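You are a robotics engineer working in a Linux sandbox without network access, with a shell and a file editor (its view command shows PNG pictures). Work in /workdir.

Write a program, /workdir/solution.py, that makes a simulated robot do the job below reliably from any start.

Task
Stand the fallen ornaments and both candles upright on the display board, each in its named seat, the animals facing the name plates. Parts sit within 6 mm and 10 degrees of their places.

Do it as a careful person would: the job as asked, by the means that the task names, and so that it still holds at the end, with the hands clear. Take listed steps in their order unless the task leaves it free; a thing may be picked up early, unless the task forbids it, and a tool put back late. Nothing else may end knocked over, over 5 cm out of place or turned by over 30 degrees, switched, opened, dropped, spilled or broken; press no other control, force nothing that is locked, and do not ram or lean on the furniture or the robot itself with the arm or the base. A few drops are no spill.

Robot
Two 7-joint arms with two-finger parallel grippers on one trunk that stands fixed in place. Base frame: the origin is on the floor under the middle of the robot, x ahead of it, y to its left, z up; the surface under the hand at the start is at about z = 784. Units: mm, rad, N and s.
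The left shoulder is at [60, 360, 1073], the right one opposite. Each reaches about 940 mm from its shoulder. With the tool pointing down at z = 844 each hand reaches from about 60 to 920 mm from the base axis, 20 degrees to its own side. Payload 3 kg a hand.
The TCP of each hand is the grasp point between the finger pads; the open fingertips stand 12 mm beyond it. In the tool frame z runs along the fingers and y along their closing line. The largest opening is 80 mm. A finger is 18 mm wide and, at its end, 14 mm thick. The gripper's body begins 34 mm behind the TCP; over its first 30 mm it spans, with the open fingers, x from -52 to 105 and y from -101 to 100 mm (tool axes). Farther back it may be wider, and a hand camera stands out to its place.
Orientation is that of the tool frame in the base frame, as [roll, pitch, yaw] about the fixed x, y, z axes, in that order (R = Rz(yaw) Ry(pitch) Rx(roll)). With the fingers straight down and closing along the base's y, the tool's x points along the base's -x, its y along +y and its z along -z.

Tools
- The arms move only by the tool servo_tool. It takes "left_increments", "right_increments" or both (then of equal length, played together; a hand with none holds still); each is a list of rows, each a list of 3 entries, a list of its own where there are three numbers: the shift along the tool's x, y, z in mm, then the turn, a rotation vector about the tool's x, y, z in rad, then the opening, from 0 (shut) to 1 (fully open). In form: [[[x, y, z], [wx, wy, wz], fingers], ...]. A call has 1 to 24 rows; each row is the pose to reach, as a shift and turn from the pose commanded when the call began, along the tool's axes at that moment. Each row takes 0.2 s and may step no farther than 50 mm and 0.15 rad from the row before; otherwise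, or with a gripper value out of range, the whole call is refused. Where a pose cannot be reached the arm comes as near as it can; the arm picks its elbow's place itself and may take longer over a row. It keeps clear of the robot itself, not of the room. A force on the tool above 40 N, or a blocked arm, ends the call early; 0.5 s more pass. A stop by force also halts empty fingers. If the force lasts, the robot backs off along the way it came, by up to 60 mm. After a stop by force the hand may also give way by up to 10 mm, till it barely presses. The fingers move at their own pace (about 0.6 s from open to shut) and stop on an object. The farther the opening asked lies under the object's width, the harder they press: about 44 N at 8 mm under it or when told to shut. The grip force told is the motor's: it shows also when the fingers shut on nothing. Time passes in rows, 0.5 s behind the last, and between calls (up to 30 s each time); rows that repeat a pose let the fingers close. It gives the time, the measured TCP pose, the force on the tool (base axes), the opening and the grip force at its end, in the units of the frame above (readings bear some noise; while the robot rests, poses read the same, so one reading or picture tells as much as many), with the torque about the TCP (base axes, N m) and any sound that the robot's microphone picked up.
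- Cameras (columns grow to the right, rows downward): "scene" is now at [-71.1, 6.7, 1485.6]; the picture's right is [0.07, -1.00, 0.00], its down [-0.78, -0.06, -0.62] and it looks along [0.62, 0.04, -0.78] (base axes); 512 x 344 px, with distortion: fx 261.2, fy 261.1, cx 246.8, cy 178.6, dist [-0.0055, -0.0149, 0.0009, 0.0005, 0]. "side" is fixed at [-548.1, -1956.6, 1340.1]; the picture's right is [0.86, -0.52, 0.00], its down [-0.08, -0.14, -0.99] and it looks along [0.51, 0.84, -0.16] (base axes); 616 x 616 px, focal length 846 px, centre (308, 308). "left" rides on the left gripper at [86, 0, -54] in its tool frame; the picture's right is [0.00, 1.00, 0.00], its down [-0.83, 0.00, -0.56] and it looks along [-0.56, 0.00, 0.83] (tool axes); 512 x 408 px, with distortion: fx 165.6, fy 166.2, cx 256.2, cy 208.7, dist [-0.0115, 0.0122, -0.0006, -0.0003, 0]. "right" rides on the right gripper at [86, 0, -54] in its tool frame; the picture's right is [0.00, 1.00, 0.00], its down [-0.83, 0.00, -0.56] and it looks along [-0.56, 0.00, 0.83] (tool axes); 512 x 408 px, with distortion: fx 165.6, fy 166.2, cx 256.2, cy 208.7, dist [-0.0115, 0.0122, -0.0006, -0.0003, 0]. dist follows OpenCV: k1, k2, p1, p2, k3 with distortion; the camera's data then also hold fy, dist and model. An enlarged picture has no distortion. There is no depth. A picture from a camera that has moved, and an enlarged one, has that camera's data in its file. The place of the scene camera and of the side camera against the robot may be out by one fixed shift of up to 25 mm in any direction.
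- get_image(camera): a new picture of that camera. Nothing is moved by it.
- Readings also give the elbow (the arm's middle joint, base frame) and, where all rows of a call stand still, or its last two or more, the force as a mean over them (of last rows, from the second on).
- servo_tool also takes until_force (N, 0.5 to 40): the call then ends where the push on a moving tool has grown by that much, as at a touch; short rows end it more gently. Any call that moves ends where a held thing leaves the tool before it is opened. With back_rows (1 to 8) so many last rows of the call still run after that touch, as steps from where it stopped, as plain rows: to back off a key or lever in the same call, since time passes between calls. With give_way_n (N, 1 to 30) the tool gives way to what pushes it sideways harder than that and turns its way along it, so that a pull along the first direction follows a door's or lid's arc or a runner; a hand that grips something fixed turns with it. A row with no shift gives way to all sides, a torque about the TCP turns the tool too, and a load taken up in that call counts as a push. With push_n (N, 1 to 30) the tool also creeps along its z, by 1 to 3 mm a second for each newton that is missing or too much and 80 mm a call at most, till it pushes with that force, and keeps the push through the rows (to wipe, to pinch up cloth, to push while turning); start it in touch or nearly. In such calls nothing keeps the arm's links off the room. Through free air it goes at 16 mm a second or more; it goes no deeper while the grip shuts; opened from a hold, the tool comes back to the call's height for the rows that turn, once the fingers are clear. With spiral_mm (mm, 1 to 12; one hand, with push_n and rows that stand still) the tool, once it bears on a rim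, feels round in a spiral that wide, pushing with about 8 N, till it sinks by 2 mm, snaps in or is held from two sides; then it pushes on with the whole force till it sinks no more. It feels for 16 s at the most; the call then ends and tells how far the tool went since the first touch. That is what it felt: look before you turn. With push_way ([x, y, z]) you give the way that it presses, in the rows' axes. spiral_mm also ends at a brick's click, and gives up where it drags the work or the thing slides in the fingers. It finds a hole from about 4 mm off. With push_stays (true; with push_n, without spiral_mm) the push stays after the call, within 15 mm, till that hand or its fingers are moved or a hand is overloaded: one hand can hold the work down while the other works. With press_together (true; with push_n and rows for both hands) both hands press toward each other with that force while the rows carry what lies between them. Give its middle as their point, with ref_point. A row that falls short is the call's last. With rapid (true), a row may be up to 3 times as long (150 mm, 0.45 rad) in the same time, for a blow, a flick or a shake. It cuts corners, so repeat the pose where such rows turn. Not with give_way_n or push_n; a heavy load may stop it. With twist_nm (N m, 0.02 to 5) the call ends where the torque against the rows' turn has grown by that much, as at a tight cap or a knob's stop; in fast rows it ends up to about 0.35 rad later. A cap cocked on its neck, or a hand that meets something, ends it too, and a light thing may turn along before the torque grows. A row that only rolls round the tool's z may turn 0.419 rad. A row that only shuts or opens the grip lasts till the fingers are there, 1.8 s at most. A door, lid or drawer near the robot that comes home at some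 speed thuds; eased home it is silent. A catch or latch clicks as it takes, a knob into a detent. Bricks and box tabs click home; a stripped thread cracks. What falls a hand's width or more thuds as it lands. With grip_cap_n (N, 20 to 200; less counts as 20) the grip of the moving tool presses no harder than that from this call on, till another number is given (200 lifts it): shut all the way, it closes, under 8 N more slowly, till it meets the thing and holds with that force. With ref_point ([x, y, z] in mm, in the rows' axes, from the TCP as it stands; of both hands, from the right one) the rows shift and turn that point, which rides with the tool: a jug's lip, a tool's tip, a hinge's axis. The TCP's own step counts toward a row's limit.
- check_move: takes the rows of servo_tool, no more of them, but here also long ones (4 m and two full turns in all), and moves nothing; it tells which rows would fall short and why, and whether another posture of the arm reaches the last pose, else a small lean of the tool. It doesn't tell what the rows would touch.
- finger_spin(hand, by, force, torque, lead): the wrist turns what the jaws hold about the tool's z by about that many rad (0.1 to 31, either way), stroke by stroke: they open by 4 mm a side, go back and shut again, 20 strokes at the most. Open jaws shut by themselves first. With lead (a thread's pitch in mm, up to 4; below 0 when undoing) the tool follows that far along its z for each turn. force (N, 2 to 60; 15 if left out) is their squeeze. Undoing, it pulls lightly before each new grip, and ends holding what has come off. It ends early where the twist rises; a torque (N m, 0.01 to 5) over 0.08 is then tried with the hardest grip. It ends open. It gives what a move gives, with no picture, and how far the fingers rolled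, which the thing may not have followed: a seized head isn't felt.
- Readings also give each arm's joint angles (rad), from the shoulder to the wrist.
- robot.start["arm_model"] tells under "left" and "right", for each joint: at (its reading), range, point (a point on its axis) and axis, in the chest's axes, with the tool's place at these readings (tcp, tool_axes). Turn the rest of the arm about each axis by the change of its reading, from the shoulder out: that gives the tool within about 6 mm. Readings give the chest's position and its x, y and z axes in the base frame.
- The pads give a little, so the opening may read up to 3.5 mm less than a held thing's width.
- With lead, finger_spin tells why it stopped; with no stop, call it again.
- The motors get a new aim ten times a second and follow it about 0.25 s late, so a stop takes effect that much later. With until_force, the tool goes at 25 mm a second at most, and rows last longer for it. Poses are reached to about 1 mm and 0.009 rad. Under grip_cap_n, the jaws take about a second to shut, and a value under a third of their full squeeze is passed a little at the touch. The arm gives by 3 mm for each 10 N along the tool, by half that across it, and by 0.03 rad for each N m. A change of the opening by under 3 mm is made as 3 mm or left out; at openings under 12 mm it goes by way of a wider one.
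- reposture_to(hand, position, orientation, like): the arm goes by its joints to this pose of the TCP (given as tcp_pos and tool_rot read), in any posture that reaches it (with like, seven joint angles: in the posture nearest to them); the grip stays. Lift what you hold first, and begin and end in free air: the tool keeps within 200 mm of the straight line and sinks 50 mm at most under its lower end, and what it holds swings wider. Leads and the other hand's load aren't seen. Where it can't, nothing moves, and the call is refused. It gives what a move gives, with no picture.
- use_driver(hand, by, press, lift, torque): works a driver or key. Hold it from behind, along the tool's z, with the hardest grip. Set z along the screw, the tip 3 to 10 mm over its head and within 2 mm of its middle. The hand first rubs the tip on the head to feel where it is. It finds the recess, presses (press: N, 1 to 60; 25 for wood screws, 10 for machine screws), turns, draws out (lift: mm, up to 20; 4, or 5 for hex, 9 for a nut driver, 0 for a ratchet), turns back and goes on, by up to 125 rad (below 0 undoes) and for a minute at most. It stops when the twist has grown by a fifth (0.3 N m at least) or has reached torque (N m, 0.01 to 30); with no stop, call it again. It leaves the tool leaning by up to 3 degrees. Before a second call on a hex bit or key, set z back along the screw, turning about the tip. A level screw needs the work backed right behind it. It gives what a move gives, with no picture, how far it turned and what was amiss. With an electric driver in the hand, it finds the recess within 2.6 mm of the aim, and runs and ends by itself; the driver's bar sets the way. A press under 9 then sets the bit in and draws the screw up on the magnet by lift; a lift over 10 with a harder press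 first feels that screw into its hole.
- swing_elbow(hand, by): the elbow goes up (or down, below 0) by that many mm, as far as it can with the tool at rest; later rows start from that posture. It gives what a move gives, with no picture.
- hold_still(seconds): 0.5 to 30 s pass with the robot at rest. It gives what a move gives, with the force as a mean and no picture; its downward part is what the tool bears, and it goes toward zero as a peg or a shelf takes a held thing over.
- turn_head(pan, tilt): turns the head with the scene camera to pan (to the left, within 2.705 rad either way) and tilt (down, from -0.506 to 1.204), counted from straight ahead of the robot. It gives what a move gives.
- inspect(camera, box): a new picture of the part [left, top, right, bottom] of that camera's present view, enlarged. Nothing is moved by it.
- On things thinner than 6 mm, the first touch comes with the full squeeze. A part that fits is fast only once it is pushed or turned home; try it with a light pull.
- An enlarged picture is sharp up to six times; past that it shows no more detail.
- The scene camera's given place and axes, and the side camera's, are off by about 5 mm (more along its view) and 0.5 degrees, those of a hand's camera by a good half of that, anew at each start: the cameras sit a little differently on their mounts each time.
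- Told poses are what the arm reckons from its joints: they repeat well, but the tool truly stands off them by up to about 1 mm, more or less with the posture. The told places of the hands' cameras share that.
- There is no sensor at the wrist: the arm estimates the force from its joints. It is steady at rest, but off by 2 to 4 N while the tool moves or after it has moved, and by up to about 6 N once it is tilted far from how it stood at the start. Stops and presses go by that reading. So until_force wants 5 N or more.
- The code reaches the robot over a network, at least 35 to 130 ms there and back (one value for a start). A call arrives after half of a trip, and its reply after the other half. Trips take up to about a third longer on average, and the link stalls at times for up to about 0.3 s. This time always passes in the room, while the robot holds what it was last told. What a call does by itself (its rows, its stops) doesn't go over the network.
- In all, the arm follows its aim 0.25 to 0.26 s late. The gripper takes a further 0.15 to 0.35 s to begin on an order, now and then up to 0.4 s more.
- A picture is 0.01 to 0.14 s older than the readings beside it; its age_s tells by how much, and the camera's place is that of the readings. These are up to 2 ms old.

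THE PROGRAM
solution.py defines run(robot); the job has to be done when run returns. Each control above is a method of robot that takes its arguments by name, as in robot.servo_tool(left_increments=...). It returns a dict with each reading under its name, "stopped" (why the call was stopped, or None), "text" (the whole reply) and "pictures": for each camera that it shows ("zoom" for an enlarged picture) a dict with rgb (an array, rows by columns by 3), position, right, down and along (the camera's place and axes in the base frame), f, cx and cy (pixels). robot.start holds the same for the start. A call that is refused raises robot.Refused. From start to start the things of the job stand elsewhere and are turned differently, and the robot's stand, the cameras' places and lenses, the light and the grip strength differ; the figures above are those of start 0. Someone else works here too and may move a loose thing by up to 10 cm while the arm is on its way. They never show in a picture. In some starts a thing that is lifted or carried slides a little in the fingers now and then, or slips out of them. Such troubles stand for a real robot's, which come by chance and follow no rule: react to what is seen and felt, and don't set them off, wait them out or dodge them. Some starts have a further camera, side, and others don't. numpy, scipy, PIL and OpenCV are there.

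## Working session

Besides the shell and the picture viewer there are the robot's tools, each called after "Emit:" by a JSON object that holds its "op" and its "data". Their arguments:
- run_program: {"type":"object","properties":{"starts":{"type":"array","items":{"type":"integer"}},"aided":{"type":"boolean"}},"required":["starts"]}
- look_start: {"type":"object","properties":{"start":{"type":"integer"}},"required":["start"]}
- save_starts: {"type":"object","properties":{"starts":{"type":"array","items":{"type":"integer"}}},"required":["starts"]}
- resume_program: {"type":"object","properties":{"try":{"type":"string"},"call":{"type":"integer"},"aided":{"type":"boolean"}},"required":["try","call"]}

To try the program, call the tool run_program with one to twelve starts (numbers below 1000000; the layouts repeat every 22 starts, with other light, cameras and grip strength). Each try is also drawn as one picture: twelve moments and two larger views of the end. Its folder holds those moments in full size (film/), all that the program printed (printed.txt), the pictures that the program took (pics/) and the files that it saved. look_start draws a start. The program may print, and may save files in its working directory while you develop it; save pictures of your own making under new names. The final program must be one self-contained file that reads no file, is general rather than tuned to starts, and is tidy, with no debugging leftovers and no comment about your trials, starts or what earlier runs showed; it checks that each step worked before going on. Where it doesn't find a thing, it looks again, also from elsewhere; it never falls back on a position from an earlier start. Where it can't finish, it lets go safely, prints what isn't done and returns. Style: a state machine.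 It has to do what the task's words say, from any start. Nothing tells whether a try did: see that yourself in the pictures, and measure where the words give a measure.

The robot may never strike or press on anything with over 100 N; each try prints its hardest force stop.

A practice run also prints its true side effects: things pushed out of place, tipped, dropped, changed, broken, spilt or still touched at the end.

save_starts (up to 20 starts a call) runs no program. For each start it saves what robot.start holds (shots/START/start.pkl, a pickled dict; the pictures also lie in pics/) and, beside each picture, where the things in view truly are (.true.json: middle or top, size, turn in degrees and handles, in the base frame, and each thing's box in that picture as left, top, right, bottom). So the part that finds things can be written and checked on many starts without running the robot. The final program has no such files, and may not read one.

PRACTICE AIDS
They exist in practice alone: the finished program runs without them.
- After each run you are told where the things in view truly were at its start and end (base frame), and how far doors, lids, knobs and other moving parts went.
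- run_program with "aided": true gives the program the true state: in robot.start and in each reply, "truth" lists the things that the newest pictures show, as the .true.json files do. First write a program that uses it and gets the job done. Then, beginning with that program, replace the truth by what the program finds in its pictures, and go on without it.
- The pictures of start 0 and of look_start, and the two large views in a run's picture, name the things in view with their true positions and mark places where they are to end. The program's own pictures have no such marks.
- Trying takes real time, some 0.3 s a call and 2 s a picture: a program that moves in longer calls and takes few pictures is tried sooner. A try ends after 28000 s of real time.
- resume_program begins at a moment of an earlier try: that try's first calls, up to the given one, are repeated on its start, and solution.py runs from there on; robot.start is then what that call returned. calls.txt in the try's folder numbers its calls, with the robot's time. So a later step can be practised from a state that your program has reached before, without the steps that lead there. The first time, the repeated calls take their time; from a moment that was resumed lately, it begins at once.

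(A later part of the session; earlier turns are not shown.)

Emit:
{"op": "run_program", "data": {"starts": [1,3,4,5,6,7,8,9,10,11,14,15], "aided": true}}

```text
start 1: the program ran to its end; ended at 4 s after 3 calls; force stops 0; side effects: none; picture: runs/025_start1/film.png
truly, at the start (base frame, mm): room spray bottle middle [673.0, 214.0, 806.0], turned -86.0 degrees; toy panda middle [670.0, 99.0, 807.0], turned -3.0 degrees; toy rhino middle [668.0, -19.0, 809.0], turned -172.0 degrees; gold candle middle [840.0, 207.0, 809.0], turned -89.0 degrees; gold candle middle [813.0, 97.0, 815.0], turned -61.0 degrees; toy lion middle [673.0, 326.0, 803.0], turned 5.0 degrees; toy tiger middle [852.0, -15.0, 801.0], turned 171.0 degrees; artificial flower pot middle [763.0, -225.0, 877.0], turned -104.0 degrees; display board middle [518.0, 65.0, 792.0], turned -90.0 degrees; lighter trigger middle [472.0, 893.0, 794.0], slid to -0.0 (shut 0.0, open 7.0); gas lighter middle [475.0, 862.0, 794.0], turned -90.0 degrees; candle snuffer middle [537.0, 708.0, 802.0], turned -88.0 degrees; top desk drawer middle [389.0, 816.0, 647.0], slid to 0.0 (shut 0.0, open 360.0); flat tray middle [671.0, 153.0, 788.0], turned -91.0 degrees
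truly, at the end (base frame, mm): room spray bottle middle [673.0, 214.0, 806.0], turned -86.0 degrees; toy panda middle [670.0, 99.0, 807.0], turned -3.0 degrees; toy rhino middle [668.0, -19.0, 809.0], turned -172.0 degrees; gold candle middle [840.0, 207.0, 809.0], turned -89.0 degrees; gold candle middle [813.0, 97.0, 815.0], turned -61.0 degrees; toy lion middle [673.0, 326.0, 803.0], turned 5.0 degrees; toy tiger middle [852.0, -15.0, 801.0], turned 171.0 degrees; artificial flower pot middle [763.0, -225.0, 877.0], turned -104.0 degrees; lighter trigger middle [472.0, 893.0, 794.0], slid to -0.0 (shut 0.0, open 7.0); gas lighter middle [475.0, 862.0, 794.0], turned -90.0 degrees; candle snuffer middle [537.0, 708.0, 802.0], turned -88.0 degrees; display board middle [518.0, 65.0, 792.0], turned -90.0 degrees; top desk drawer middle [389.0, 816.0, 647.0], slid to 0.0 (shut 0.0, open 360.0)
truly, parts that move: lighter trigger slides from 0 (shut) to 7 (open) mm: -0 at the start, -0 to -0 on the way, -0 at the end; top desk drawer slides from 0 (shut) to 360 (open) mm: 0 at the start, 0 to 0 on the way, 0 at the end
display board [518.0, 65.0, 792.0] -90.0

start 3: the program ran to its end; ended at 4 s after 3 calls; force stops 0; side effects: none; picture: runs/025_start3/film.png
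truly, at the start (base frame, mm): room spray bottle middle [679.0, 190.0, 806.0], turned -85.0 degrees; toy panda middle [677.0, 75.0, 807.0], turned -2.0 degrees; toy rhino middle [677.0, -43.0, 809.0], turned -171.0 degrees; gold candle middle [833.0, 207.0, 809.0], turned -86.0 degrees; gold candle middle [809.0, 63.0, 815.0], turned -107.0 degrees; toy lion middle [677.0, 302.0, 803.0], turned 6.0 degrees; toy tiger middle [852.0, -46.0, 801.0], turned 165.0 degrees; artificial flower pot middle [763.0, -225.0, 877.0], turned -104.0 degrees; display board middle [518.0, 65.0, 792.0], turned -90.0 degrees; lighter trigger middle [472.0, 893.0, 794.0], slid to -0.0 (shut 0.0, open 7.0); candle snuffer middle [537.0, 709.0, 802.0], turned -88.0 degrees; gas lighter middle [475.0, 863.0, 794.0], turned -90.0 degrees
truly, at the end (base frame, mm): room spray bottle middle [679.0, 190.0, 806.0], turned -85.0 degrees; toy panda middle [677.0, 75.0, 807.0], turned -2.0 degrees; toy rhino middle [677.0, -43.0, 809.0], turned -171.0 degrees; gold candle middle [833.0, 207.0, 809.0], turned -86.0 degrees; gold candle middle [809.0, 63.0, 815.0], turned -107.0 degrees; toy lion middle [677.0, 302.0, 803.0], turned 6.0 degrees; toy tiger middle [852.0, -46.0, 801.0], turned 165.0 degrees; artificial flower pot middle [763.0, -225.0, 877.0], turned -104.0 degrees; lighter trigger middle [472.0, 893.0, 794.0], slid to -0.0 (shut 0.0, open 7.0); display board middle [518.0, 65.0, 792.0], turned -90.0 degrees; candle snuffer middle [537.0, 709.0, 802.0], turned -88.0 degrees; gas lighter middle [475.0, 863.0, 794.0], turned -90.0 degrees
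truly, parts that move: lighter trigger slides from 0 (shut) to 7 (open) mm: -0 at the start, -0 to -0 on the way, -0 at the end
display board [518.0, 65.0, 792.0] -90.0

start 4: the program ran to its end; ended at 4 s after 3 calls; force stops 0; side effects: none; picture: runs/025_start4/film.png
truly, at the start (base frame, mm): room spray bottle middle [675.0, 187.0, 806.0], turned -84.0 degrees; toy panda middle [675.0, 72.0, 807.0], turned -1.0 degrees; toy rhino middle [677.0, -45.0, 809.0], turned -170.0 degrees; gold candle middle [823.0, 206.0, 809.0], turned -110.0 degrees; gold candle middle [830.0, 116.0, 815.0], turned -69.0 degrees; toy lion middle [671.0, 299.0, 803.0], turned 7.0 degrees; toy tiger middle [862.0, -24.0, 801.0], turned 156.0 degrees; artificial flower pot middle [763.0, -225.0, 877.0], turned -104.0 degrees; display board middle [518.0, 65.0, 792.0], turned -90.0 degrees; flat tray middle [674.0, 126.0, 788.0], turned -89.0 degrees; lighter trigger middle [472.0, 893.0, 794.0], slid to -0.0 (shut 0.0, open 7.0); candle snuffer middle [537.0, 708.0, 802.0], turned -88.0 degrees; gas lighter middle [475.0, 862.0, 794.0], turned -90.0 degrees
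truly, at the end (base frame, mm): room spray bottle middle [675.0, 187.0, 806.0], turned -84.0 degrees; toy panda middle [675.0, 72.0, 807.0], turned -1.0 degrees; toy rhino middle [677.0, -45.0, 809.0], turned -170.0 degrees; gold candle middle [823.0, 206.0, 809.0], turned -110.0 degrees; gold candle middle [830.0, 116.0, 815.0], turned -69.0 degrees; toy lion middle [671.0, 299.0, 803.0], turned 7.0 degrees; toy tiger middle [862.0, -24.0, 801.0], turned 156.0 degrees; artificial flower pot middle [763.0, -225.0, 877.0], turned -104.0 degrees; display board middle [518.0, 65.0, 792.0], turned -90.0 degrees; lighter trigger middle [472.0, 893.0, 794.0], slid to -0.0 (shut 0.0, open 7.0); candle snuffer middle [537.0, 708.0, 802.0], turned -88.0 degrees; gas lighter middle [475.0, 862.0, 794.0], turned -90.0 degrees
truly, parts that move: lighter trigger slides from 0 (shut) to 7 (open) mm: -0 at the start, -0 to -0 on the way, -0 at the end
display board [518.0, 65.0, 792.0] -90.0

start 5: the program ran to its end; ended at 4 s after 3 calls; force stops 0; side effects: none; picture: runs/025_start5/film.png
truly, at the start (base frame, mm): room spray bottle middle [677.0, 185.0, 806.0], turned -84.0 degrees; toy panda middle [677.0, 70.0, 807.0], turned -1.0 degrees; toy rhino middle [678.0, -48.0, 809.0], turned -171.0 degrees; gold candle middle [841.0, 238.0, 809.0], turned -116.0 degrees; gold candle middle [798.0, 65.0, 815.0], turned -94.0 degrees; toy lion middle [674.0, 297.0, 803.0], turned 6.0 degrees; toy tiger middle [869.0, -29.0, 801.0], turned 165.0 degrees; artificial flower pot middle [763.0, -225.0, 877.0], turned -104.0 degrees; lighter trigger middle [472.0, 893.0, 794.0], slid to -0.0 (shut 0.0, open 7.0); candle snuffer middle [537.0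, 708.0, 802.0], turned -88.0 degrees; gas lighter middle [475.0, 862.0, 794.0], turned -90.0 degrees; display board middle [518.0, 65.0, 792.0], turned -90.0 degrees
truly, at the end (base frame, mm): room spray bottle middle [677.0, 185.0, 806.0], turned -84.0 degrees; toy panda middle [677.0, 70.0, 807.0], turned -1.0 degrees; toy rhino middle [678.0, -48.0, 809.0], turned -171.0 degrees; gold candle middle [841.0, 238.0, 809.0], turned -116.0 degrees; gold candle middle [798.0, 65.0, 815.0], turned -94.0 degrees; toy lion middle [674.0, 297.0, 803.0], turned 6.0 degrees; toy tiger middle [869.0, -29.0, 801.0], turned 165.0 degrees; artificial flower pot middle [763.0, -225.0, 877.0], turned -104.0 degrees; lighter trigger middle [472.0, 893.0, 794.0], slid to -0.0 (shut 0.0, open 7.0); candle snuffer middle [537.0, 708.0, 802.0], turned -88.0 degrees; gas lighter middle [475.0, 862.0, 794.0], turned -90.0 degrees; display board middle [518.0, 65.0, 792.0], turned -90.0 degrees
truly, parts that move: lighter trigger slides from 0 (shut) to 7 (open) mm: -0 at the start, -0 to -0 on the way, -0 at the end
display board [518.0, 65.0, 792.0] -90.0

start 6: the program ran to its end; ended at 4 s after 3 calls; force stops 0; side effects: none; picture: runs/025_start6/film.png
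truly, at the start (base frame, mm): room spray bottle middle [674.0, 191.0, 806.0], turned -85.0 degrees; toy panda middle [672.0, 75.0, 807.0], turned -2.0 degrees; toy rhino middle [671.0, -42.0, 809.0], turned -172.0 degrees; gold candle middle [824.0, 162.0, 809.0], turned -88.0 degrees; gold candle middle [812.0, 79.0, 815.0], turned -52.0 degrees; toy lion middle [672.0, 303.0, 803.0], turned 6.0 degrees; toy tiger middle [855.0, -24.0, 801.0], turned 174.0 degrees; artificial flower pot middle [763.0, -225.0, 877.0], turned -104.0 degrees; lighter trigger middle [472.0, 893.0, 794.0], slid to -0.0 (shut 0.0, open 7.0); display board middle [518.0, 65.0, 792.0], turned -90.0 degrees; candle snuffer middle [537.0, 709.0, 802.0], turned -88.0 degrees; gas lighter middle [475.0, 863.0, 794.0], turned -90.0 degrees; top desk drawer middle [389.0, 816.0, 647.0], slid to 0.0 (shut 0.0, open 360.0); flat tray middle [672.0, 130.0, 788.0], turned -90.0 degrees
truly, at the end (base frame, mm): room spray bottle middle [674.0, 191.0, 806.0], turned -85.0 degrees; toy panda middle [672.0, 75.0, 807.0], turned -2.0 degrees; toy rhino middle [671.0, -42.0, 809.0], turned -172.0 degrees; gold candle middle [824.0, 162.0, 809.0], turned -88.0 degrees; gold candle middle [812.0, 79.0, 815.0], turned -52.0 degrees; toy lion middle [672.0, 303.0, 803.0], turned 6.0 degrees; toy tiger middle [855.0, -24.0, 801.0], turned 174.0 degrees; artificial flower pot middle [763.0, -225.0, 877.0], turned -104.0 degrees; lighter trigger middle [472.0, 893.0, 794.0], slid to -0.0 (shut 0.0, open 7.0); candle snuffer middle [537.0, 709.0, 802.0], turned -88.0 degrees; gas lighter middle [475.0, 863.0, 794.0], turned -90.0 degrees; display board middle [518.0, 65.0, 792.0], turned -90.0 degrees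; top desk drawer middle [389.0, 816.0, 647.0], slid to 0.0 (shut 0.0, open 360.0)
truly, parts that move: lighter trigger slides from 0 (shut) to 7 (open) mm: -0 at the start, -0 to -0 on the way, -0 at the end; top desk drawer slides from 0 (shut) to 360 (open) mm: 0 at the start, 0 to 0 on the way, 0 at the end
display board [518.0, 65.0, 792.0] -90.0

start 7: the program ran to its end; ended at 4 s after 3 calls; force stops 0; side effects: none; picture: runs/025_start7/film.png
truly, at the start (base frame, mm): room spray bottle middle [678.0, 211.0, 806.0], turned -84.0 degrees; toy panda middle [678.0, 95.0, 807.0], turned -1.0 degrees; toy rhino middle [680.0, -22.0, 809.0], turned -170.0 degrees; gold candle middle [812.0, 201.0, 809.0], turned -95.0 degrees; gold candle middle [821.0, 89.0, 815.0], turned -62.0 degrees; toy lion middle [674.0, 322.0, 803.0], turned 7.0 degrees; toy tiger middle [855.0, -26.0, 801.0], turned 148.0 degrees; artificial flower pot middle [763.0, -225.0, 877.0], turned -104.0 degrees; lighter trigger middle [472.0, 893.0, 794.0], slid to -0.0 (shut 0.0, open 7.0); candle snuffer middle [537.0, 708.0, 802.0], turned -88.0 degrees; gas lighter middle [475.0, 862.0, 794.0], turned -90.0 degrees; display board middle [518.0, 65.0, 792.0], turned -90.0 degrees
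truly, at the end (base frame, mm): room spray bottle middle [678.0, 211.0, 806.0], turned -84.0 degrees; toy panda middle [678.0, 95.0, 807.0], turned -1.0 degrees; toy rhino middle [680.0, -22.0, 809.0], turned -170.0 degrees; gold candle middle [812.0, 201.0, 809.0], turned -95.0 degrees; gold candle middle [821.0, 89.0, 815.0], turned -62.0 degrees; toy lion middle [674.0, 322.0, 803.0], turned 7.0 degrees; toy tiger middle [855.0, -26.0, 801.0], turned 148.0 degrees; artificial flower pot middle [763.0, -225.0, 877.0], turned -104.0 degrees; lighter trigger middle [472.0, 893.0, 794.0], slid to -0.0 (shut 0.0, open 7.0); candle snuffer middle [537.0, 708.0, 802.0], turned -88.0 degrees; gas lighter middle [475.0, 862.0, 794.0], turned -90.0 degrees; display board middle [518.0, 65.0, 792.0], turned -90.0 degrees
truly, parts that move: lighter trigger slides from 0 (shut) to 7 (open) mm: -0 at the start, -0 to -0 on the way, -0 at the end
display board [518.0, 65.0, 792.0] -90.0

start 8: the program ran to its end; ended at 4 s after 3 calls; force stops 0; side effects: none; picture: runs/025_start8/film.png
truly, at the start (base frame, mm): room spray bottle middle [673.0, 205.0, 806.0], turned -86.0 degrees; toy panda middle [670.0, 90.0, 807.0], turned -3.0 degrees; toy rhino middle [668.0, -28.0, 809.0], turned -172.0 degrees; gold candle middle [800.0, 203.0, 809.0], turned -98.0 degrees; gold candle middle [798.0, 73.0, 815.0], turned -65.0 degrees; toy lion middle [672.0, 317.0, 803.0], turned 5.0 degrees; toy tiger middle [870.0, -36.0, 801.0], turned 157.0 degrees; artificial flower pot middle [763.0, -225.0, 877.0], turned -104.0 degrees; lighter trigger middle [472.0, 893.0, 794.0], slid to -0.0 (shut 0.0, open 7.0); candle snuffer middle [537.0, 708.0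, 802.0], turned -88.0 degrees; gas lighter middle [475.0, 862.0, 794.0], turned -90.0 degrees; display board middle [518.0, 65.0, 792.0], turned -90.0 degrees
truly, at the end (base frame, mm): room spray bottle middle [673.0, 205.0, 806.0], turned -86.0 degrees; toy panda middle [670.0, 90.0, 807.0], turned -3.0 degrees; toy rhino middle [668.0, -28.0, 809.0], turned -172.0 degrees; gold candle middle [800.0, 203.0, 809.0], turned -98.0 degrees; gold candle middle [798.0, 73.0, 815.0], turned -65.0 degrees; toy lion middle [672.0, 317.0, 803.0], turned 5.0 degrees; toy tiger middle [870.0, -36.0, 801.0], turned 157.0 degrees; artificial flower pot middle [763.0, -225.0, 877.0], turned -104.0 degrees; lighter trigger middle [472.0, 893.0, 794.0], slid to -0.0 (shut 0.0, open 7.0); candle snuffer middle [537.0, 708.0, 802.0], turned -88.0 degrees; gas lighter middle [475.0, 862.0, 794.0], turned -90.0 degrees; display board middle [518.0, 65.0, 792.0], turned -90.0 degrees
truly, parts that move: lighter trigger slides from 0 (shut) to 7 (open) mm: -0 at the start, -0 to -0 on the way, -0 at the end
display board [518.0, 65.0, 792.0] -90.0

start 9: the program ran to its end; ended at 4 s after 3 calls; force stops 0; side effects: none; picture: runs/025_start9/film.png
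truly, at the start (base frame, mm): room spray bottle middle [674.0, 191.0, 806.0], turned -85.0 degrees; toy panda middle [672.0, 75.0, 807.0], turned -2.0 degrees; toy rhino middle [671.0, -42.0, 809.0], turned -172.0 degrees; gold candle middle [816.0, 171.0, 809.0], turned -53.0 degrees; gold candle middle [815.0, 79.0, 815.0], turned -92.0 degrees; toy lion middle [672.0, 302.0, 803.0], turned 6.0 degrees; toy tiger middle [851.0, -45.0, 801.0], turned 159.0 degrees; artificial flower pot middle [763.0, -225.0, 877.0], turned -104.0 degrees; display board middle [518.0, 65.0, 792.0], turned -90.0 degrees; lighter trigger middle [472.0, 893.0, 794.0], slid to -0.0 (shut 0.0, open 7.0); candle snuffer middle [537.0, 708.0, 802.0], turned -88.0 degrees; gas lighter middle [475.0, 862.0, 794.0], turned -90.0 degrees; flat tray middle [672.0, 130.0, 788.0], turned -90.0 degrees
truly, at the end (base frame, mm): room spray bottle middle [674.0, 191.0, 806.0], turned -85.0 degrees; toy panda middle [672.0, 75.0, 807.0], turned -2.0 degrees; toy rhino middle [671.0, -42.0, 809.0], turned -172.0 degrees; gold candle middle [816.0, 171.0, 809.0], turned -53.0 degrees; gold candle middle [815.0, 79.0, 815.0], turned -92.0 degrees; toy lion middle [672.0, 302.0, 803.0], turned 6.0 degrees; toy tiger middle [851.0, -45.0, 801.0], turned 159.0 degrees; artificial flower pot middle [763.0, -225.0, 877.0], turned -104.0 degrees; display board middle [518.0, 65.0, 792.0], turned -90.0 degrees; lighter trigger middle [472.0, 893.0, 794.0], slid to -0.0 (shut 0.0, open 7.0); candle snuffer middle [537.0, 708.0, 802.0], turned -88.0 degrees; gas lighter middle [475.0, 862.0, 794.0], turned -90.0 degrees
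truly, parts that move: lighter trigger slides from 0 (shut) to 7 (open) mm: -0 at the start, -0 to -0 on the way, -0 at the end
display board [518.0, 65.0, 792.0] -90.0

start 10: the program ran to its end; ended at 4 s after 3 calls; force stops 0; side effects: none; picture: runs/025_start10/film.png
truly, at the start (base frame, mm): room spray bottle middle [674.0, 212.0, 806.0], turned -86.0 degrees; toy panda middle [670.0, 97.0, 807.0], turned -3.0 degrees; toy rhino middle [668.0, -20.0, 809.0], turned -172.0 degrees; gold candle middle [834.0, 201.0, 809.0], turned -110.0 degrees; gold candle middle [820.0, 112.0, 815.0], turned -51.0 degrees; toy lion middle [673.0, 324.0, 803.0], turned 5.0 degrees; toy tiger middle [863.0, -28.0, 801.0], turned 175.0 degrees; artificial flower pot middle [763.0, -225.0, 877.0], turned -104.0 degrees; lighter trigger middle [472.0, 893.0, 794.0], slid to -0.0 (shut 0.0, open 7.0); candle snuffer middle [537.0, 708.0, 802.0], turned -88.0 degrees; gas lighter middle [475.0, 862.0, 794.0], turned -90.0 degrees; display board middle [518.0, 65.0, 792.0], turned -90.0 degrees; top desk drawer middle [389.0, 816.0, 647.0], slid to 0.0 (shut 0.0, open 360.0)
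truly, at the end (base frame, mm): room spray bottle middle [674.0, 212.0, 806.0], turned -86.0 degrees; toy panda middle [670.0, 97.0, 807.0], turned -3.0 degrees; toy rhino middle [668.0, -20.0, 809.0], turned -172.0 degrees; gold candle middle [834.0, 201.0, 809.0], turned -110.0 degrees; gold candle middle [820.0, 112.0, 815.0], turned -51.0 degrees; toy lion middle [673.0, 324.0, 803.0], turned 5.0 degrees; toy tiger middle [863.0, -28.0, 801.0], turned 175.0 degrees; artificial flower pot middle [763.0, -225.0, 877.0], turned -104.0 degrees; lighter trigger middle [472.0, 893.0, 794.0], slid to -0.0 (shut 0.0, open 7.0); candle snuffer middle [537.0, 708.0, 802.0], turned -88.0 degrees; gas lighter middle [475.0, 862.0, 794.0], turned -90.0 degrees; display board middle [518.0, 65.0, 792.0], turned -90.0 degrees; top desk drawer middle [389.0, 816.0, 647.0], slid to 0.0 (shut 0.0, open 360.0)
truly, parts that move: lighter trigger slides from 0 (shut) to 7 (open) mm: -0 at the start, -0 to -0 on the way, -0 at the end; top desk drawer slides from 0 (shut) to 360 (open) mm: 0 at the start, 0 to 0 on the way, 0 at the end
display board [518.0, 65.0, 792.0] -90.0

start 11: the program ran to its end; ended at 4 s after 3 calls; force stops 0; side effects: none; picture: runs/025_start11/film.png
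truly, at the start (base frame, mm): room spray bottle middle [674.0, 191.0, 806.0], turned -85.0 degrees; toy panda middle [672.0, 75.0, 807.0], turned -2.0 degrees; toy rhino middle [671.0, -42.0, 809.0], turned -172.0 degrees; gold candle middle [802.0, 240.0, 809.0], turned -54.0 degrees; gold candle middle [813.0, 67.0, 815.0], turned -100.0 degrees; toy lion middle [672.0, 302.0, 803.0], turned 6.0 degrees; toy tiger middle [860.0, -46.0, 801.0], turned 169.0 degrees; artificial flower pot middle [763.0, -225.0, 877.0], turned -104.0 degrees; lighter trigger middle [472.0, 893.0, 794.0], slid to -0.0 (shut 0.0, open 7.0); candle snuffer middle [537.0, 708.0, 802.0], turned -88.0 degrees; gas lighter middle [475.0, 862.0, 794.0], turned -90.0 degrees; display board middle [518.0, 65.0, 792.0], turned -90.0 degrees; top desk drawer middle [389.0, 816.0, 647.0], slid to 0.0 (shut 0.0, open 360.0)
truly, at the end (base frame, mm): room spray bottle middle [674.0, 191.0, 806.0], turned -85.0 degrees; toy panda middle [672.0, 75.0, 807.0], turned -2.0 degrees; toy rhino middle [671.0, -42.0, 809.0], turned -172.0 degrees; gold candle middle [802.0, 240.0, 809.0], turned -54.0 degrees; gold candle middle [813.0, 67.0, 815.0], turned -100.0 degrees; toy lion middle [672.0, 302.0, 803.0], turned 6.0 degrees; toy tiger middle [860.0, -46.0, 801.0], turned 169.0 degrees; artificial flower pot middle [763.0, -225.0, 877.0], turned -104.0 degrees; lighter trigger middle [472.0, 893.0, 794.0], slid to -0.0 (shut 0.0, open 7.0); candle snuffer middle [537.0, 708.0, 802.0], turned -88.0 degrees; gas lighter middle [475.0, 862.0, 794.0], turned -90.0 degrees; display board middle [518.0, 65.0, 792.0], turned -90.0 degrees; top desk drawer middle [389.0, 816.0, 647.0], slid to 0.0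 (shut 0.0, open 360.0)
truly, parts that move: lighter trigger slides from 0 (shut) to 7 (open) mm: -0 at the start, -0 to -0 on the way, -0 at the end; top desk drawer slides from 0 (shut) to 360 (open) mm: 0 at the start, 0 to 0 on the way, 0 at the end
display board [518.0, 65.0, 792.0] -90.0

start 14: the program ran to its end; ended at 4 s after 3 calls; force stops 0; side effects: none; picture: runs/025_start14/film.png
truly, at the start (base frame, mm): room spray bottle middle [679.0, 197.0, 806.0], turned -86.0 degrees; toy panda middle [675.0, 82.0, 807.0], turned -3.0 degrees; toy rhino middle [672.0, -35.0, 809.0], turned -173.0 degrees; gold candle middle [815.0, 262.0, 809.0], turned -74.0 degrees; gold candle middle [817.0, 109.0, 815.0], turned -73.0 degrees; toy lion middle [679.0, 309.0, 803.0], turned 5.0 degrees; toy tiger middle [864.0, -30.0, 801.0], turned 154.0 degrees; artificial flower pot middle [763.0, -225.0, 877.0], turned -104.0 degrees; lighter trigger middle [472.0, 893.0, 794.0], slid to -0.0 (shut 0.0, open 7.0); candle snuffer middle [537.0, 708.0, 802.0], turned -88.0 degrees; gas lighter middle [475.0, 862.0, 794.0], turned -90.0 degrees; display board middle [518.0, 65.0, 792.0], turned -90.0 degrees
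truly, at the end (base frame, mm): room spray bottle middle [679.0, 197.0, 806.0], turned -86.0 degrees; toy panda middle [675.0, 82.0, 807.0], turned -3.0 degrees; toy rhino middle [672.0, -35.0, 809.0], turned -173.0 degrees; gold candle middle [815.0, 262.0, 809.0], turned -74.0 degrees; gold candle middle [817.0, 109.0, 815.0], turned -73.0 degrees; toy lion middle [679.0, 309.0, 803.0], turned 5.0 degrees; toy tiger middle [864.0, -30.0, 801.0], turned 154.0 degrees; artificial flower pot middle [763.0, -225.0, 877.0], turned -104.0 degrees; lighter trigger middle [472.0, 893.0, 794.0], slid to -0.0 (shut 0.0, open 7.0); candle snuffer middle [537.0, 708.0, 802.0], turned -88.0 degrees; gas lighter middle [475.0, 862.0, 794.0], turned -90.0 degrees
truly, parts that move: lighter trigger slides from 0 (shut) to 7 (open) mm: -0 at the start, -0 to -0 on the way, -0 at the end

start 15: the program ran to its end; ended at 4 s after 3 calls; force stops 0; side effects: none; picture: runs/025_start15/film.png
truly, at the start (base frame, mm): room spray bottle middle [674.0, 191.0, 806.0], turned -85.0 degrees; toy panda middle [672.0, 75.0, 807.0], turned -2.0 degrees; toy rhino middle [671.0, -42.0, 809.0], turned -172.0 degrees; gold candle middle [806.0, 221.0, 809.0], turned -82.0 degrees; gold candle middle [801.0, 108.0, 815.0], turned -96.0 degrees; toy lion middle [672.0, 302.0, 803.0], turned 6.0 degrees; toy tiger middle [857.0, 9.0, 801.0], turned 174.0 degrees; artificial flower pot middle [763.0, -225.0, 877.0], turned -104.0 degrees; display board middle [518.0, 65.0, 792.0], turned -90.0 degrees; flat tray middle [672.0, 130.0, 788.0], turned -90.0 degrees; lighter trigger middle [472.0, 893.0, 794.0], slid to -0.0 (shut 0.0, open 7.0); candle snuffer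 middle [537.0, 708.0, 802.0], turned -88.0 degrees; gas lighter middle [475.0, 862.0, 794.0], turned -90.0 degrees; top desk drawer middle [389.0, 816.0, 647.0], slid to 0.0 (shut 0.0, open 360.0)
truly, at the end (base frame, mm): room spray bottle middle [674.0, 191.0, 806.0], turned -85.0 degrees; toy panda middle [672.0, 75.0, 807.0], turned -2.0 degrees; toy rhino middle [671.0, -42.0, 809.0], turned -172.0 degrees; gold candle middle [806.0, 221.0, 809.0], turned -82.0 degrees; gold candle middle [801.0, 108.0, 815.0], turned -96.0 degrees; toy lion middle [672.0, 302.0, 803.0], turned 6.0 degrees; toy tiger middle [857.0, 9.0, 801.0], turned 174.0 degrees; artificial flower pot middle [763.0, -225.0, 877.0], turned -104.0 degrees; display board middle [518.0, 65.0, 792.0], turned -90.0 degrees; lighter trigger middle [472.0, 893.0, 794.0], slid to -0.0 (shut 0.0, open 7.0); candle snuffer middle [537.0, 708.0, 802.0], turned -88.0 degrees; gas lighter middle [475.0, 862.0, 794.0], turned -90.0 degrees; top desk drawer middle [389.0, 816.0, 647.0], slid to 0.0 (shut 0.0, open 360.0)
truly, parts that move: lighter trigger slides from 0 (shut) to 7 (open) mm: -0 at the start, -0 to -0 on the way, -0 at the end; top desk drawer slides from 0 (shut) to 360 (open) mm: 0 at the start, 0 to 0 on the way, 0 at the end
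display board [518.0, 65.0, 792.0] -90.0
```

```bash
cd /workdir && cat > /tmp/p1.py <<'EOF'
import os
out={}; ims=[]
for n in range(22):
    c,F=layout(n); sc=c.cameras['scene']; f=f'/workdir/runs/025_start{n}/look.pkl'
    p0=c.robot.start['pictures']['scene']; p=pickle.load(open(f,'rb'))[0]['pictures']['zoom'] if os.path.exists(f) else p0
    v0=View(sc,p0,[(np.eye(4),(0,0,-9),(1,1,-8))],np.array([[0,0,-1e4,0.]])); seen,s=match_board(v0,c.board,70,range(-3,4),3)
    v=View(sc,p,[(np.eye(4),(0,0,-9),(1,1,-8))],np.array([[0,0,-1e4,0.]])); v.told=shifted(v.told,(c.board-seen)[:3,3]); v.rgb=p['rgb']
    c.freshener=None; spot_freshener(c,v); out[n]=None if c.freshener is None else apply(inverse(c.board),c.freshener[:3,3])[:2].round().tolist()
    if os.path.exists(f): ims.append(draw(v,apply(c.board,[(x,y,z) for x in (250,420) for y in (50,380) for z in (-17,150)]),300))
print(out); cv2.imwrite('/workdir/viz/m.png',np.vstack([np.hstack(ims[i:i+4]) for i in range(0,12,4)]))
EOF
cat dev/plan0.py /tmp/p1.py > /tmp/p2.py; tools/run.sh /tmp/p2.py; grep -v -E "panda|lion|spray" /tmp/play.txt | cut -c1-150
```

```text
{0: [295.0, 262.0], 1: [358.0, 244.0], 2: [332.0, 271.0], 3: [325.0, 271.0], 4: [303.0, 298.0], 5: [366.0, 312.0], 6: [324.0, 255.0], 7: [350.0, 326.0], 8: [371.0, 313.0], 9: [309.0, 250.0], 10: [327.0, 318.0], 11: [311.0, 321.0], 12: [354.0, 245.0], 13: [375.0, 291.0], 14: [339.0, 314.0], 15: [359.0, 255.0], 16: [347.0, 238.0], 17: [309.0, 303.0], 18: [313.0, 235.0], 19: [320.0, 315.0], 20: [370.0, 256.0], 21: [354.0, 322.0]}
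start 0 freshener False
   flowers r shift c1.0 at[-22.   0.  30.] lean90/7 w63 [-15. -40.   0.] on0.6 0.2s
   rhino r pass c11.0 at[ 0. -6. 33.] lean120/5 w35 -> at[28.  0. 39.] lean30 pc4.3 c3.3 on1.6 2.9s
   candle l pass c6.7 at[ 0. -4. 26.] lean140/52 w49 -> at[ 0.  0. 34.] lean0 pc0.1 c1.8 on0.2 2.4s
   candle r seat c1.4 at[ 0. -1. 43.] lean10/9 w50 on0.8 1.6s
   tiger r pass c13.7 at[ 7.  6. 36.] lean100/11 w28 -> at[35.  0. 43.] lean40 pc3.6 c3.6 on2.5 2.4s
   flowers r seat c6.0 at[-26.   0.  25.] lean84/2 w60 on3.9 0.1s
undone []
start 1 freshener False
   rhino l pass c11.3 at[-1. -5. 32.] lean129/19 w35 -> at[26.  0. 36.] lean30 pc2.3 c3.6 on2.0 1.9s
   -- candle ('seat', 'stand', 'pass')
   candle l seat c1.3 at[ 0. -1. 43.] lean10/9 w50 on0.5 1.6s
   -- candle ('seat', 'stand', 'pass')
   -- tiger ('seat', 'stand', 'pass')
   flowers r shift c1.0 at[-22.   0.  30.] lean90/7 w63 [-15. -30.   0.] on0.6 0.3s
   -- candle ('seat', 'stand', 'pass')
   -- tiger ('seat', 'stand', 'pass')
   flowers r shift c1.3 at[-22.   0.  30.] lean90/7 w63 [ -5. -30.   0.] on1.1 0.4s
   -- candle ('seat', 'stand', 'pass')
   -- tiger ('seat', 'stand', 'pass')
   -- flowers ('shift',)
   -- candle ('lay',)
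   tiger l lay c17.0 at[ 7.  6. 37.] lean90/36 w28 on0.5 1.5s
   -- candle ('seat', 'stand', 'pass')
   tiger r pass c9.9 at[ 7.  6. 37.] lean90/6 w28 -> at[35.  0. 40.] lean40 pc3.7 c3.7 on2.5 2.1s
   -- candle ('seat', 'stand', 'pass')
   -- flowers ('shift',)
   -- candle ('lay',)
   flowers r seat c6.1 at[-26.   0.  25.] lean84/2 w60 on3.9 0.5s
   -- candle ('seat', 'stand', 'pass')
   -- candle ('lay',)
undone ['candle']
start 4 freshener False
   -- rhino ('seat', 'stand', 'pass')
   -- rhino ('seat', 'stand', 'pass')
   -- rhino ('seat', 'stand', 'pass')
   -- rhino ('seat', 'stand', 'pass')
   candle l pass c10.9 at[ 0. -3. 30.] lean90/2 w58 -> at[ 0.  3. 53.] lean30 pc1.9 c2.9 on1.4 2.5s
   -- rhino ('seat', 'stand', 'pass')
   candle l seat c1.3 at[ 0. -1. 43.] lean10/9 w50 on0.5 1.2s
   -- rhino ('seat', 'stand', 'pass')
   -- tiger ('seat', 'stand', 'pass')
   flowers r shift c1.0 at[-22.   0.  30.] lean90/7 w63 [-15. -30.   0.] on0.6 0.3s
   -- rhino ('seat', 'stand', 'pass')
   -- tiger ('seat', 'stand', 'pass')
   flowers r shift c1.3 at[-22.   0.  30.] lean90/7 w63 [ -5. -30.   0.] on1.1 0.3s
   rhino r pass c11.2 at[-1. -5. 32.] lean129/19 w35 -> at[26.  0. 36.] lean30 pc2.3 c3.5 on1.9 2.4s
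   -- tiger ('seat', 'stand', 'pass')
   -- flowers ('shift',)
   tiger l lay c17.9 at[ 7.  6. 37.] lean90/36 w28 on0.6 2.8s
   tiger r pass c10.0 at[ 7.  6. 37.] lean90/6 w28 -> at[35.  0. 40.] lean40 pc3.7 c3.7 on2.5 4.4s
   flowers r seat c6.1 at[-26.   0.  25.] lean84/2 w60 on3.9 0.2s
undone []
start 5 freshener False
   -- rhino ('seat', 'stand', 'pass')
   -- rhino ('seat', 'stand', 'pass')
   -- rhino ('seat', 'stand', 'pass')
   -- rhino ('seat', 'stand', 'pass')
   -- candle ('seat', 'stand', 'pass')
   candle l seat c1.3 at[ 0. -1. 43.] lean10/9 w50 on0.5 2.2s
   -- rhino ('seat', 'stand', 'pass')
   candle l pass c10.9 at[ 0. -6. 31.] lean90/60 w60 -> at[ 0.  2. 53.] lean20 pc1.8 c2.7 on1.0 2.0s
   -- rhino ('seat', 'stand', 'pass')
   -- tiger ('seat', 'stand', 'pass')
   flowers r shift c1.0 at[-22.   0.  30.] lean90/7 w63 [-15. -30.   0.] on0.6 0.3s
   -- rhino ('seat', 'stand', 'pass')
   -- tiger ('seat', 'stand', 'pass')
   flowers r shift c1.3 at[-22.   0.  30.] lean90/7 w63 [ -5. -30.   0.] on1.1 0.4s
   rhino r pass c11.2 at[-1. -5. 32.] lean129/19 w35 -> at[26.  0. 36.] lean30 pc2.3 c3.5 on1.9 2.2s
   -- tiger ('seat', 'stand', 'pass')
   -- flowers ('shift',)
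   tiger l lay c19.3 at[10.  6. 38.] lean90/36 w32 on0.6 1.4s
   tiger r pass c9.9 at[ 7.  6. 37.] lean90/6 w28 -> at[35.  0. 40.] lean40 pc3.7 c3.7 on2.5 1.6s
   flowers r seat c6.1 at[-26.   0.  25.] lean84/2 w60 on3.9 0.2s
undone []
start 7 freshener False
   flowers r shift c1.0 at[-22.   0.  30.] lean90/7 w63 [-15. -40.   0.] on0.7 0.2s
   rhino l pass c11.3 at[-1. -5. 32.] lean129/19 w35 -> at[26.  0. 36.] lean30 pc2.3 c3.6 on2.0 1.8s
   candle l pass c6.7 at[ 0. -4. 26.] lean140/52 w49 -> at[ 0.  0. 34.] lean0 pc0.1 c2.0 on0.3 2.2s
   candle l seat c1.3 at[ 0. -1. 43.] lean10/9 w50 on0.5 1.2s
   -- tiger ('seat', 'stand', 'pass')
   flowers r shift c1.6 at[-22.   0.  30.] lean90/7 w63 [ -5. -30.   0.] on1.8 0.2s
   -- tiger ('seat', 'stand', 'pass')
   -- flowers ('shift',)
   tiger l lay c17.8 at[ 7.  6. 37.] lean90/36 w28 on0.5 1.3s
   tiger r pass c9.9 at[ 7.  6. 37.] lean90/6 w28 -> at[35.  0. 40.] lean40 pc3.7 c3.7 on2.5 1.5s
   flowers r seat c6.0 at[-26.   0.  25.] lean84/2 w60 on3.9 0.1s
undone []
```

```bash
cd /workdir && W=200 tools/brief.sh 023 | tail -32 | cut -c1-200; echo; W=200 tools/brief.sh 020 | grep -n -A6 -B6 "left the tool" | head -40; grep -v -E "panda|lion|spray" /tmp/play.txt | cut -c1-150 | sed -n '/start 8/,$p' | grep -E "start|undone|lay"
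```

```text
{'left_tcp_pos': [364.7, 8.9, 909.1], 'left_tool_rot': [-2.325, 0.698, -2.323], 'left_contact_force': [-0.3, -0.4, 0.4], 'left_wrist_torque': [0.1, -0.09, 0.19], 'left_width': 34.6, 'left_gripper_forc
878 [ 0.41 0.18 0.04 2.45 -1.98 0.32 -0.79] astray 10.0 low 878.0 -> it found no way there; nothing moved
878 [ 1.78 0.68 -1. 2.3 2.39 -0.03 1.76] astray 115.0 low 811.0 -> ok [ 1.76 0.66 -0.99 2.29 2.43 -0.04 1.7 ] None
878 [ 1.16 0.38 -0.35 2.57 0.97 -0.47 -3.29] astray 148.0 low 840.0 -> ok [ 1.2 0.39 -0.4 2.58 0.94 -0.45 -3.25] None
 no like ok [ 0.1 0.19 0.36 2.46 -1.97 0.37 -0.83] None
900 [ 0.41 0.12 0.03 2.47 -1.88 0.3 -0.89] astray 9.0 low 898.0 -> it found no way there; nothing moved
900 [ 1.79 0.6 -1.02 2.31 2.32 -0.09 1.78] astray 113.0 low 829.0 -> ok [ 1.12 0.39 -0.38 2.17 0.67 0.85 -0.31] stopped (left hand): the held thing left the tool; the commanded pose is now th
 no like ok [ 0.34 0.12 0.1 2.47 -1.9 0.3 -0.89] None
950 [ 0.4 -0.02 0.04 2.53 -1.62 0.27 -1.17] astray 11.0 low 910.0 -> ok [ 0.36 -0.02 0.07 2.52 -1.63 0.27 -1.17] None
 no like ok [ 0.34 -0.02 0.09 2.52 -1.63 0.27 -1.16] None

24- locate lion [48, 47] [0.86 0.52] moved [6.92 3.85] err[ 0.5 -0.5 0.6] tilt 83/85 yaw 6/6.0
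25- plan lion right pass cost 8.9 [ 665. 190. 811. 173. 10. -175.] at [-1. -6. 38.] lean 90 w 26
26- locate lion [49, 48, 47] [0.81 0.73 0.56] moved [0.75 3.47] err[ 1.2 -0.7 0.5] tilt 85/85 yaw 7/6.0
27- grip 25.6 26.0 23.7 [-0.3, 1.9, -0.7]
28- plan lion right pass_on cost 4.4 [373. -11. 894. 152. 49. -90.] at [24. 0. 39.] lean 30 w 31
29-pass_on lion call 124 view 50 t 196 real 183
30: stop 185 reposture_to right stopped (right hand): the held thing left the tool; the commanded pose [363.5 -3.3 912.5] [-0.7 -1.8 -0.2]
31- SOUND 185 ['heard: thud']
32- TROUBLE the lion slipped out of the right hand
33-recover lion call 185 view 76 t 277 real 278
34- tiger [ 852. -155. 798.]; panda SEAT; rhino [ 677. -160. 810.]; lion [191. 212. 805.]; spray [680. 75. 804.]; candle [827. 92. 811.]; candle [799. -65. 817.]; flowers [ 661. -308. 818.]
35- locate tiger [80, 79] [0.7 0.55] moved [0.28 0.35] err[ 0. 1.7 -2.8] tilt 90/87 yaw 165/168.0
36- locate rhino [82, 81] [0.88 0.75] moved [0.1 0.52] err[ 0.2 -1. 1.2] tilt 119/119 yaw -171/-171.0
start 8 freshener False
   -- tiger ('lay',)
   -- tiger ('lay',)
undone ['tiger']
start 14 freshener False
   -- candle ('lay',)
   tiger l lay c18.7 at[10.  6. 38.] lean90/36 w32 on0.6 2.2s
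   -- candle ('lay',)
   -- candle ('lay',)
undone ['candle']
```

```bash
cd /workdir && sed -n '183,188p' runs/020_start13/calls.txt | cut -c1-260; cat > /tmp/p1.py <<'EOF'
d=load_rec('020_start13')
for i in (75,76,77,78,79):
    r=d['views'][i]; print(i,r['tag'],r['time'],[(t['centre'],t['tilt']) for t in r['truth'] if 'lion' in t['name']],r['hands']['right'][0][:3,3],r['hands']['right'][2])
EOF
tools/run.sh /tmp/p1.py; tail -3 runs/023_start13/calls.txt | cut -c1-200; grep -n "reposture" runs/024_start2/calls.txt | sed -n '30,44p' | cut -c1-150
```

```text
183 273.1 s reposture_to
184 274.4 s reposture_to
185 277.0 s reposture_to
186 278.2 s servo_tool
187 281.1 s reposture_to
188 281.2 s inspect
75 turn lion 264.2 [([382.0, -10.0, 1013.0], 118)] [ 380.5  -20.  1000.5] [ 0.44 -0.12  0.11  2.82  2.32  1.27 -3.35]
76 survey lion 281.1 [([152.0, 299.0, 763.0], 156)] [ 309.6 -420.1 1079.8] [-0.2  -1.01 -0.03  2.85 -0.02  1.29 -0.22]
77 survey lion 285.9 [([152.0, 299.0, 763.0], 156)] [ 442.7 -359.7 1017.9] [ 0.07 -0.44 -0.07  2.66 -0.04  0.92 -2.77]
78 survey lion 285.9 [([152.0, 299.0, 763.0], 156)] [ 442.7 -359.7 1017.9] [ 0.07 -0.44 -0.07  2.66 -0.04  0.92 -2.77]
79 choose  285.9 [([152.0, 299.0, 763.0], 156)] [ 442.7 -359.7 1017.9] [ 0.07 -0.44 -0.07  2.66 -0.04  0.92 -2.77]
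207 352.0 s reposture_to
208 355.3 s reposture_to
209 358.4 s reposture_to
76:76 131.3 s reposture_to
94:94 153.3 s reposture_to
95:95 155.8 s reposture_to
96:96 158.2 s reposture_to
97:97 160.3 s reposture_to
100:100 164.8 s reposture_to
101:101 166.1 s reposture_to
104:104 169.2 s reposture_to
105:105 172.1 s reposture_to
106:106 173.7 s reposture_to
107:107 176.3 s reposture_to
110:110 184.1 s reposture_to
116:116 195.8 s reposture_to
117:117 197.7 s reposture_to
119:119 202.2 s reposture_to
```

```bash
cd /workdir && python3 - <<'EOF'
def sub(f,a,b,n=1):
    s=open(f).read(); assert s.count(a)>=1,(f,a); open(f,'w').write(s.replace(a,b) if n==0 else s.replace(a,b,n))
f='src/35_shapes.py'
sub(f,'''SIDE_RESTS = (''','''DEPTHS = ((12.5, 0.0), (9.0, 1.3), (5.5, 3.4))      # how far the fingertips pass the grip's point, and the cost
SIDE_RESTS = (''')
sub(f,'''    """A tool pose in a thing's own frame, with the width that the fingers meet there and what using it costs."""

    def __init__(self, tool, width, cost=0.0):
        self.tool, self.width, self.cost = tool, width, cost
''','''    """A tool pose in a thing's own frame, with the width that the fingers meet there and what using it costs.

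    A rough one may turn the thing, and only does to slide it a little.
    """

    def __init__(self, tool, width, cost=0.0, rough=False):
        self.tool, self.width, self.cost, self.rough = tool, width, cost, rough
''')
sub(f,'''    def __init__(self, parts, sign, rests, grips, folds=1, foliage=(), discs=()):
        self.sign, self.grips, self.folds, self.leafy = sign, grips, folds, bool(foliage)
''','''    def __init__(self, parts, sign, rests, grips, rough_grips=(), folds=1, foliage=(), discs=()):
        self.sign, self.folds, self.leafy = sign, folds, bool(foliage)
        self.grips = [(*grip, False) for grip in grips] + [(*grip, True) for grip in rough_grips]
''')
sub(f,'''        for point, closing, angles, cost in self.grips:''','''        for point, closing, angles, cost, rough in self.grips:''')
sub(f,'''            for angle, flip, shallow in itertools.product(angles, (1, -1), (0, 3.5)):
                tool = backed(tool_pose(point, turn(closing, angle) @ across, closing * flip), PAD_MIDDLE + shallow)
''','''            for angle, flip, (depth, toll) in itertools.product(angles, (1, -1), DEPTHS):
                tool = backed(tool_pose(point, turn(closing, angle) @ across, closing * flip), FINGERTIP - depth)
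''')
sub(f,'''high - low, cost + shallow / 6)''','''high - low, cost + toll, rough)''')
sub(f,'''def pot_grips():
    """From each of the four sides, almost level, under the leaves."""
    return [(turn(Z, yaw) @ (-19.5, 0, z), turn(Z, yaw) @ Y, (-90, -84, -78), (62 - z) / 100)
            for yaw in range(0, 360, 90) for z in (24, 30, 40, 62)]
''','''def head_grips(x, z):
    """By the head of an animal that lies on its side."""
    return [((x, 0, z), turn(Y, pitch) @ Z, ALL_ROUND[::2], 0) for pitch in (-40, -20, 0, 20, 40)]


def pot_grips():
    """From each of the four sides, under the leaves; the higher, the nearer to the centre of weight."""
    return [(turn(Z, yaw) @ (-19.5, 0, z), turn(Z, yaw) @ Y, range(-60, -121, -10), (64 - z) / 8)
            for yaw in range(0, 360, 90) for z in (34, 44, 54, 64)]
''')
sub(f,'animal_grips((0, 37), (21, 33)))','animal_grips((0, 37), (21, 33)), head_grips(31, 45))')
sub(f,'animal_grips((0, 34), (18.5, 33)))','animal_grips((0, 34), (18.5, 33)), head_grips(39, 40))')
sub(f,'animal_grips((0, 36), (20, 33)))','animal_grips((0, 36), (20, 33)), head_grips(44, 32))')
sub(f,'animal_grips((7, 37), (28, 38)))','animal_grips((7, 37), (28, 38)), head_grips(62, 41))')
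sub(f,'''[((0, 0, 31), Z, (0,), 1.0)],
''','''[((0, 0, 31), Z, (0,), 1.0)],
        [((0, 0, 31), turn(Y, skew) @ X, range(50, 131, 20), abs(skew) / 15) for skew in (-30, -15, 15, 30)]
        + [((0, 0, 31), turn(axis, skew) @ Z, (0,), abs(skew) / 15) for axis in (X, Y) for skew in (-10, 10)],
''')
sub('src/30_arm.py','PAD_MIDDLE = 3.0\n','PAD_MIDDLE, FINGERTIP = 3.0, 12.0\n')
sub('src/30_arm.py','((-9, half, -7), (9, half + 14, 12))','((-9, half, -7), (9, half + 14, FINGERTIP))')

f='src/70_plans.py'
sub(f,'''    return shape.leafy or grasp.lean <= SEAT_LEAN
''','''    return grasp.lean <= (POT_SEAT_LEAN if shape.leafy else SEAT_LEAN) and not grasp.rough
''')
sub(f,'SEAT_LEAN = 41\n','SEAT_LEAN, POT_SEAT_LEAN = 41, 86\n')
sub(f,'''    if purpose == "seat":
        return grasp.lean / 30''','''    if grasp.rough and purpose != "shift":
        return np.inf
    if purpose == "seat":
        return grasp.lean / 30''')
sub(f,'if not shape.leafy and partners(shape, grasp) else','if partners(shape, grasp) else')
sub(f,'''    own = tool_pose((grasp.tool[:3, 3] + other.tool[:3, 3]) / 2, ahead + other.tool[:3, 2], other.tool[:3, 2] - ahead)
''','''    across = unit(other.tool[:3, 2] - ahead)
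    down = -Z if upright else ahead + other.tool[:3, 2]
    own = tool_pose((grasp.tool[:3, 3] + other.tool[:3, 3]) / 2, down - across * (down @ across), across)
''')
sub(f,'def meeting_poses(giver, grasp, other):','def meeting_poses(giver, grasp, other, upright):')
sub(f,'''        frames, costs = meeting_poses(giver, grasp, other)
''','''        frames, costs = meeting_poses(giver, grasp, other, thing.shape.leafy)
        costs += crowding(obstacles.ball_gap(move_balls(frames, thing.shape.balls)), 15, 35)
''')
sub('dev/plan0.py',"c.freshener=pose(None,(*F['centre'][:2],784) if F else (850,by+270,784))","c.freshener=c.board@pose(None,(*(np.array(FRESH[n])+(4,3)),-17))")
sub('dev/plan0.py',"BASE=None\n","BASE=None\nFRESH={0: [295.0, 262.0], 1: [358.0, 244.0], 2: [332.0, 271.0], 3: [325.0, 271.0], 4: [303.0, 298.0], 5: [366.0, 312.0], 6: [324.0, 255.0], 7: [350.0, 326.0], 8: [371.0, 313.0], 9: [309.0, 250.0], 10: [327.0, 318.0], 11: [311.0, 321.0], 12: [354.0, 245.0], 13: [375.0, 291.0], 14: [339.0, 314.0], 15: [359.0, 255.0], 16: [347.0, 238.0], 17: [309.0, 303.0], 18: [313.0, 235.0], 19: [320.0, 315.0], 20: [370.0, 256.0], 21: [354.0, 322.0]}\n")
EOF
cat > /tmp/p1.py <<'EOF'
import collections
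t=time.time()
for n,s in SHAPES.items():
    G=s.grasps; print(n,len(G),sum(g.rough for g in G),round(time.time()-t,1))
s=SHAPES['flowers']
for g in s.grasps:
    if abs(g.tool[1,1])>.9: print(g.tool[:3,3].round(),'lean',round(g.lean),'cam up' if g.tool[2,0]>0 else 'cam down',round(g.width),round(g.cost,1),round(g.headroom)) if g.cost<4 and abs(abs(g.tool[0,3])-19.5)<1.2 else 0
EOF
tools/run.sh /tmp/p1.py
```

```text
lion 1178 128 1.3
panda 836 194 2.6
rhino 663 102 3.9
tiger 1248 206 5.4
candle 350 124 5.6
spray 155 0 5.6
flowers 320 0 5.8
[-19.   0.  34.] lean 100 cam down 63 3.8 -86
[-19.   0.  34.] lean 110 cam down 63 3.8 -93
[-19.   0.  34.] lean 120 cam down 63 3.8 -118
[-19.   0.  34.] lean 120 cam up 63 3.8 -118
[-19.   0.  44.] lean 100 cam down 66 3.0 -76
[-19.   0.  44.] lean 110 cam down 66 2.5 -83
[-19.   0.  44.] lean 120 cam down 66 2.5 -108
[-19.   0.  54.] lean 110 cam down 69 1.2 -73
[-19.   0.  54.] lean 120 cam down 69 1.2 -98
[-19.   0.  64.] lean 120 cam down 72 0.1 -88
[19. -0. 34.] lean 80 cam down 63 3.8 -62
[19. -0. 34.] lean 80 cam up 63 3.8 -11
[19. -0. 34.] lean 90 cam down 63 3.8 -76
[19. -0. 34.] lean 90 cam up 63 3.8 -19
[19. -0. 34.] lean 100 cam down 63 3.8 -86
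[19. -0. 34.] lean 100 cam up 63 3.8 -49
[19. -0. 34.] lean 110 cam down 63 3.8 -93
[19. -0. 34.] lean 110 cam up 63 3.8 -85
[19. -0. 34.] lean 120 cam down 63 3.8 -118
[19. -0. 34.] lean 120 cam up 63 3.8 -118
[19. -0. 44.] lean 80 cam down 66 2.5 -52
[19. -0. 44.] lean 80 cam up 66 2.5 -1
[19. -0. 44.] lean 90 cam down 66 2.5 -66
[19. -0. 44.] lean 90 cam up 66 2.5 -9
[19.  0. 44.] lean 100 cam down 66 2.5 -76
[19.  0. 44.] lean 100 cam up 66 2.5 -39
[19. -0. 44.] lean 110 cam down 66 2.5 -83
[19. -0. 44.] lean 110 cam up 66 2.5 -75
[19. -0. 44.] lean 120 cam down 66 2.5 -108
[19. -0. 44.] lean 120 cam up 66 2.5 -108
[19. -0. 54.] lean 80 cam down 69 1.2 -42
[19. -0. 54.] lean 80 cam up 69 1.2 9
[19. -0. 54.] lean 90 cam down 69 1.2 -56
[19. -0. 54.] lean 90 cam up 69 1.2 1
[19. -0. 54.] lean 100 cam down 69 1.2 -66
[19. -0. 54.] lean 100 cam up 69 1.2 -29
[19. -0. 54.] lean 110 cam down 69 1.2 -73
[19. -0. 54.] lean 110 cam up 69 1.2 -65
[19. -0. 54.] lean 120 cam down 69 1.2 -98
[19. -0. 54.] lean 120 cam up 69 1.2 -98
[19. -0. 64.] lean 80 cam down 72 0.1 -32
[19. -0. 64.] lean 80 cam up 72 0.1 19
[19. -0. 64.] lean 90 cam down 72 0.1 -46
[19. -0. 64.] lean 90 cam up 72 0.1 11
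[19. -0. 64.] lean 100 cam down 72 0.1 -56
[19. -0. 64.] lean 100 cam up 72 0.1 -19
[19. -0. 64.] lean 110 cam down 72 0.1 -63
[19. -0. 64.] lean 110 cam up 72 0.1 -55
[19. -0. 64.] lean 120 cam down 72 0.1 -88
[19. -0. 64.] lean 120 cam up 72 0.1 -88
```

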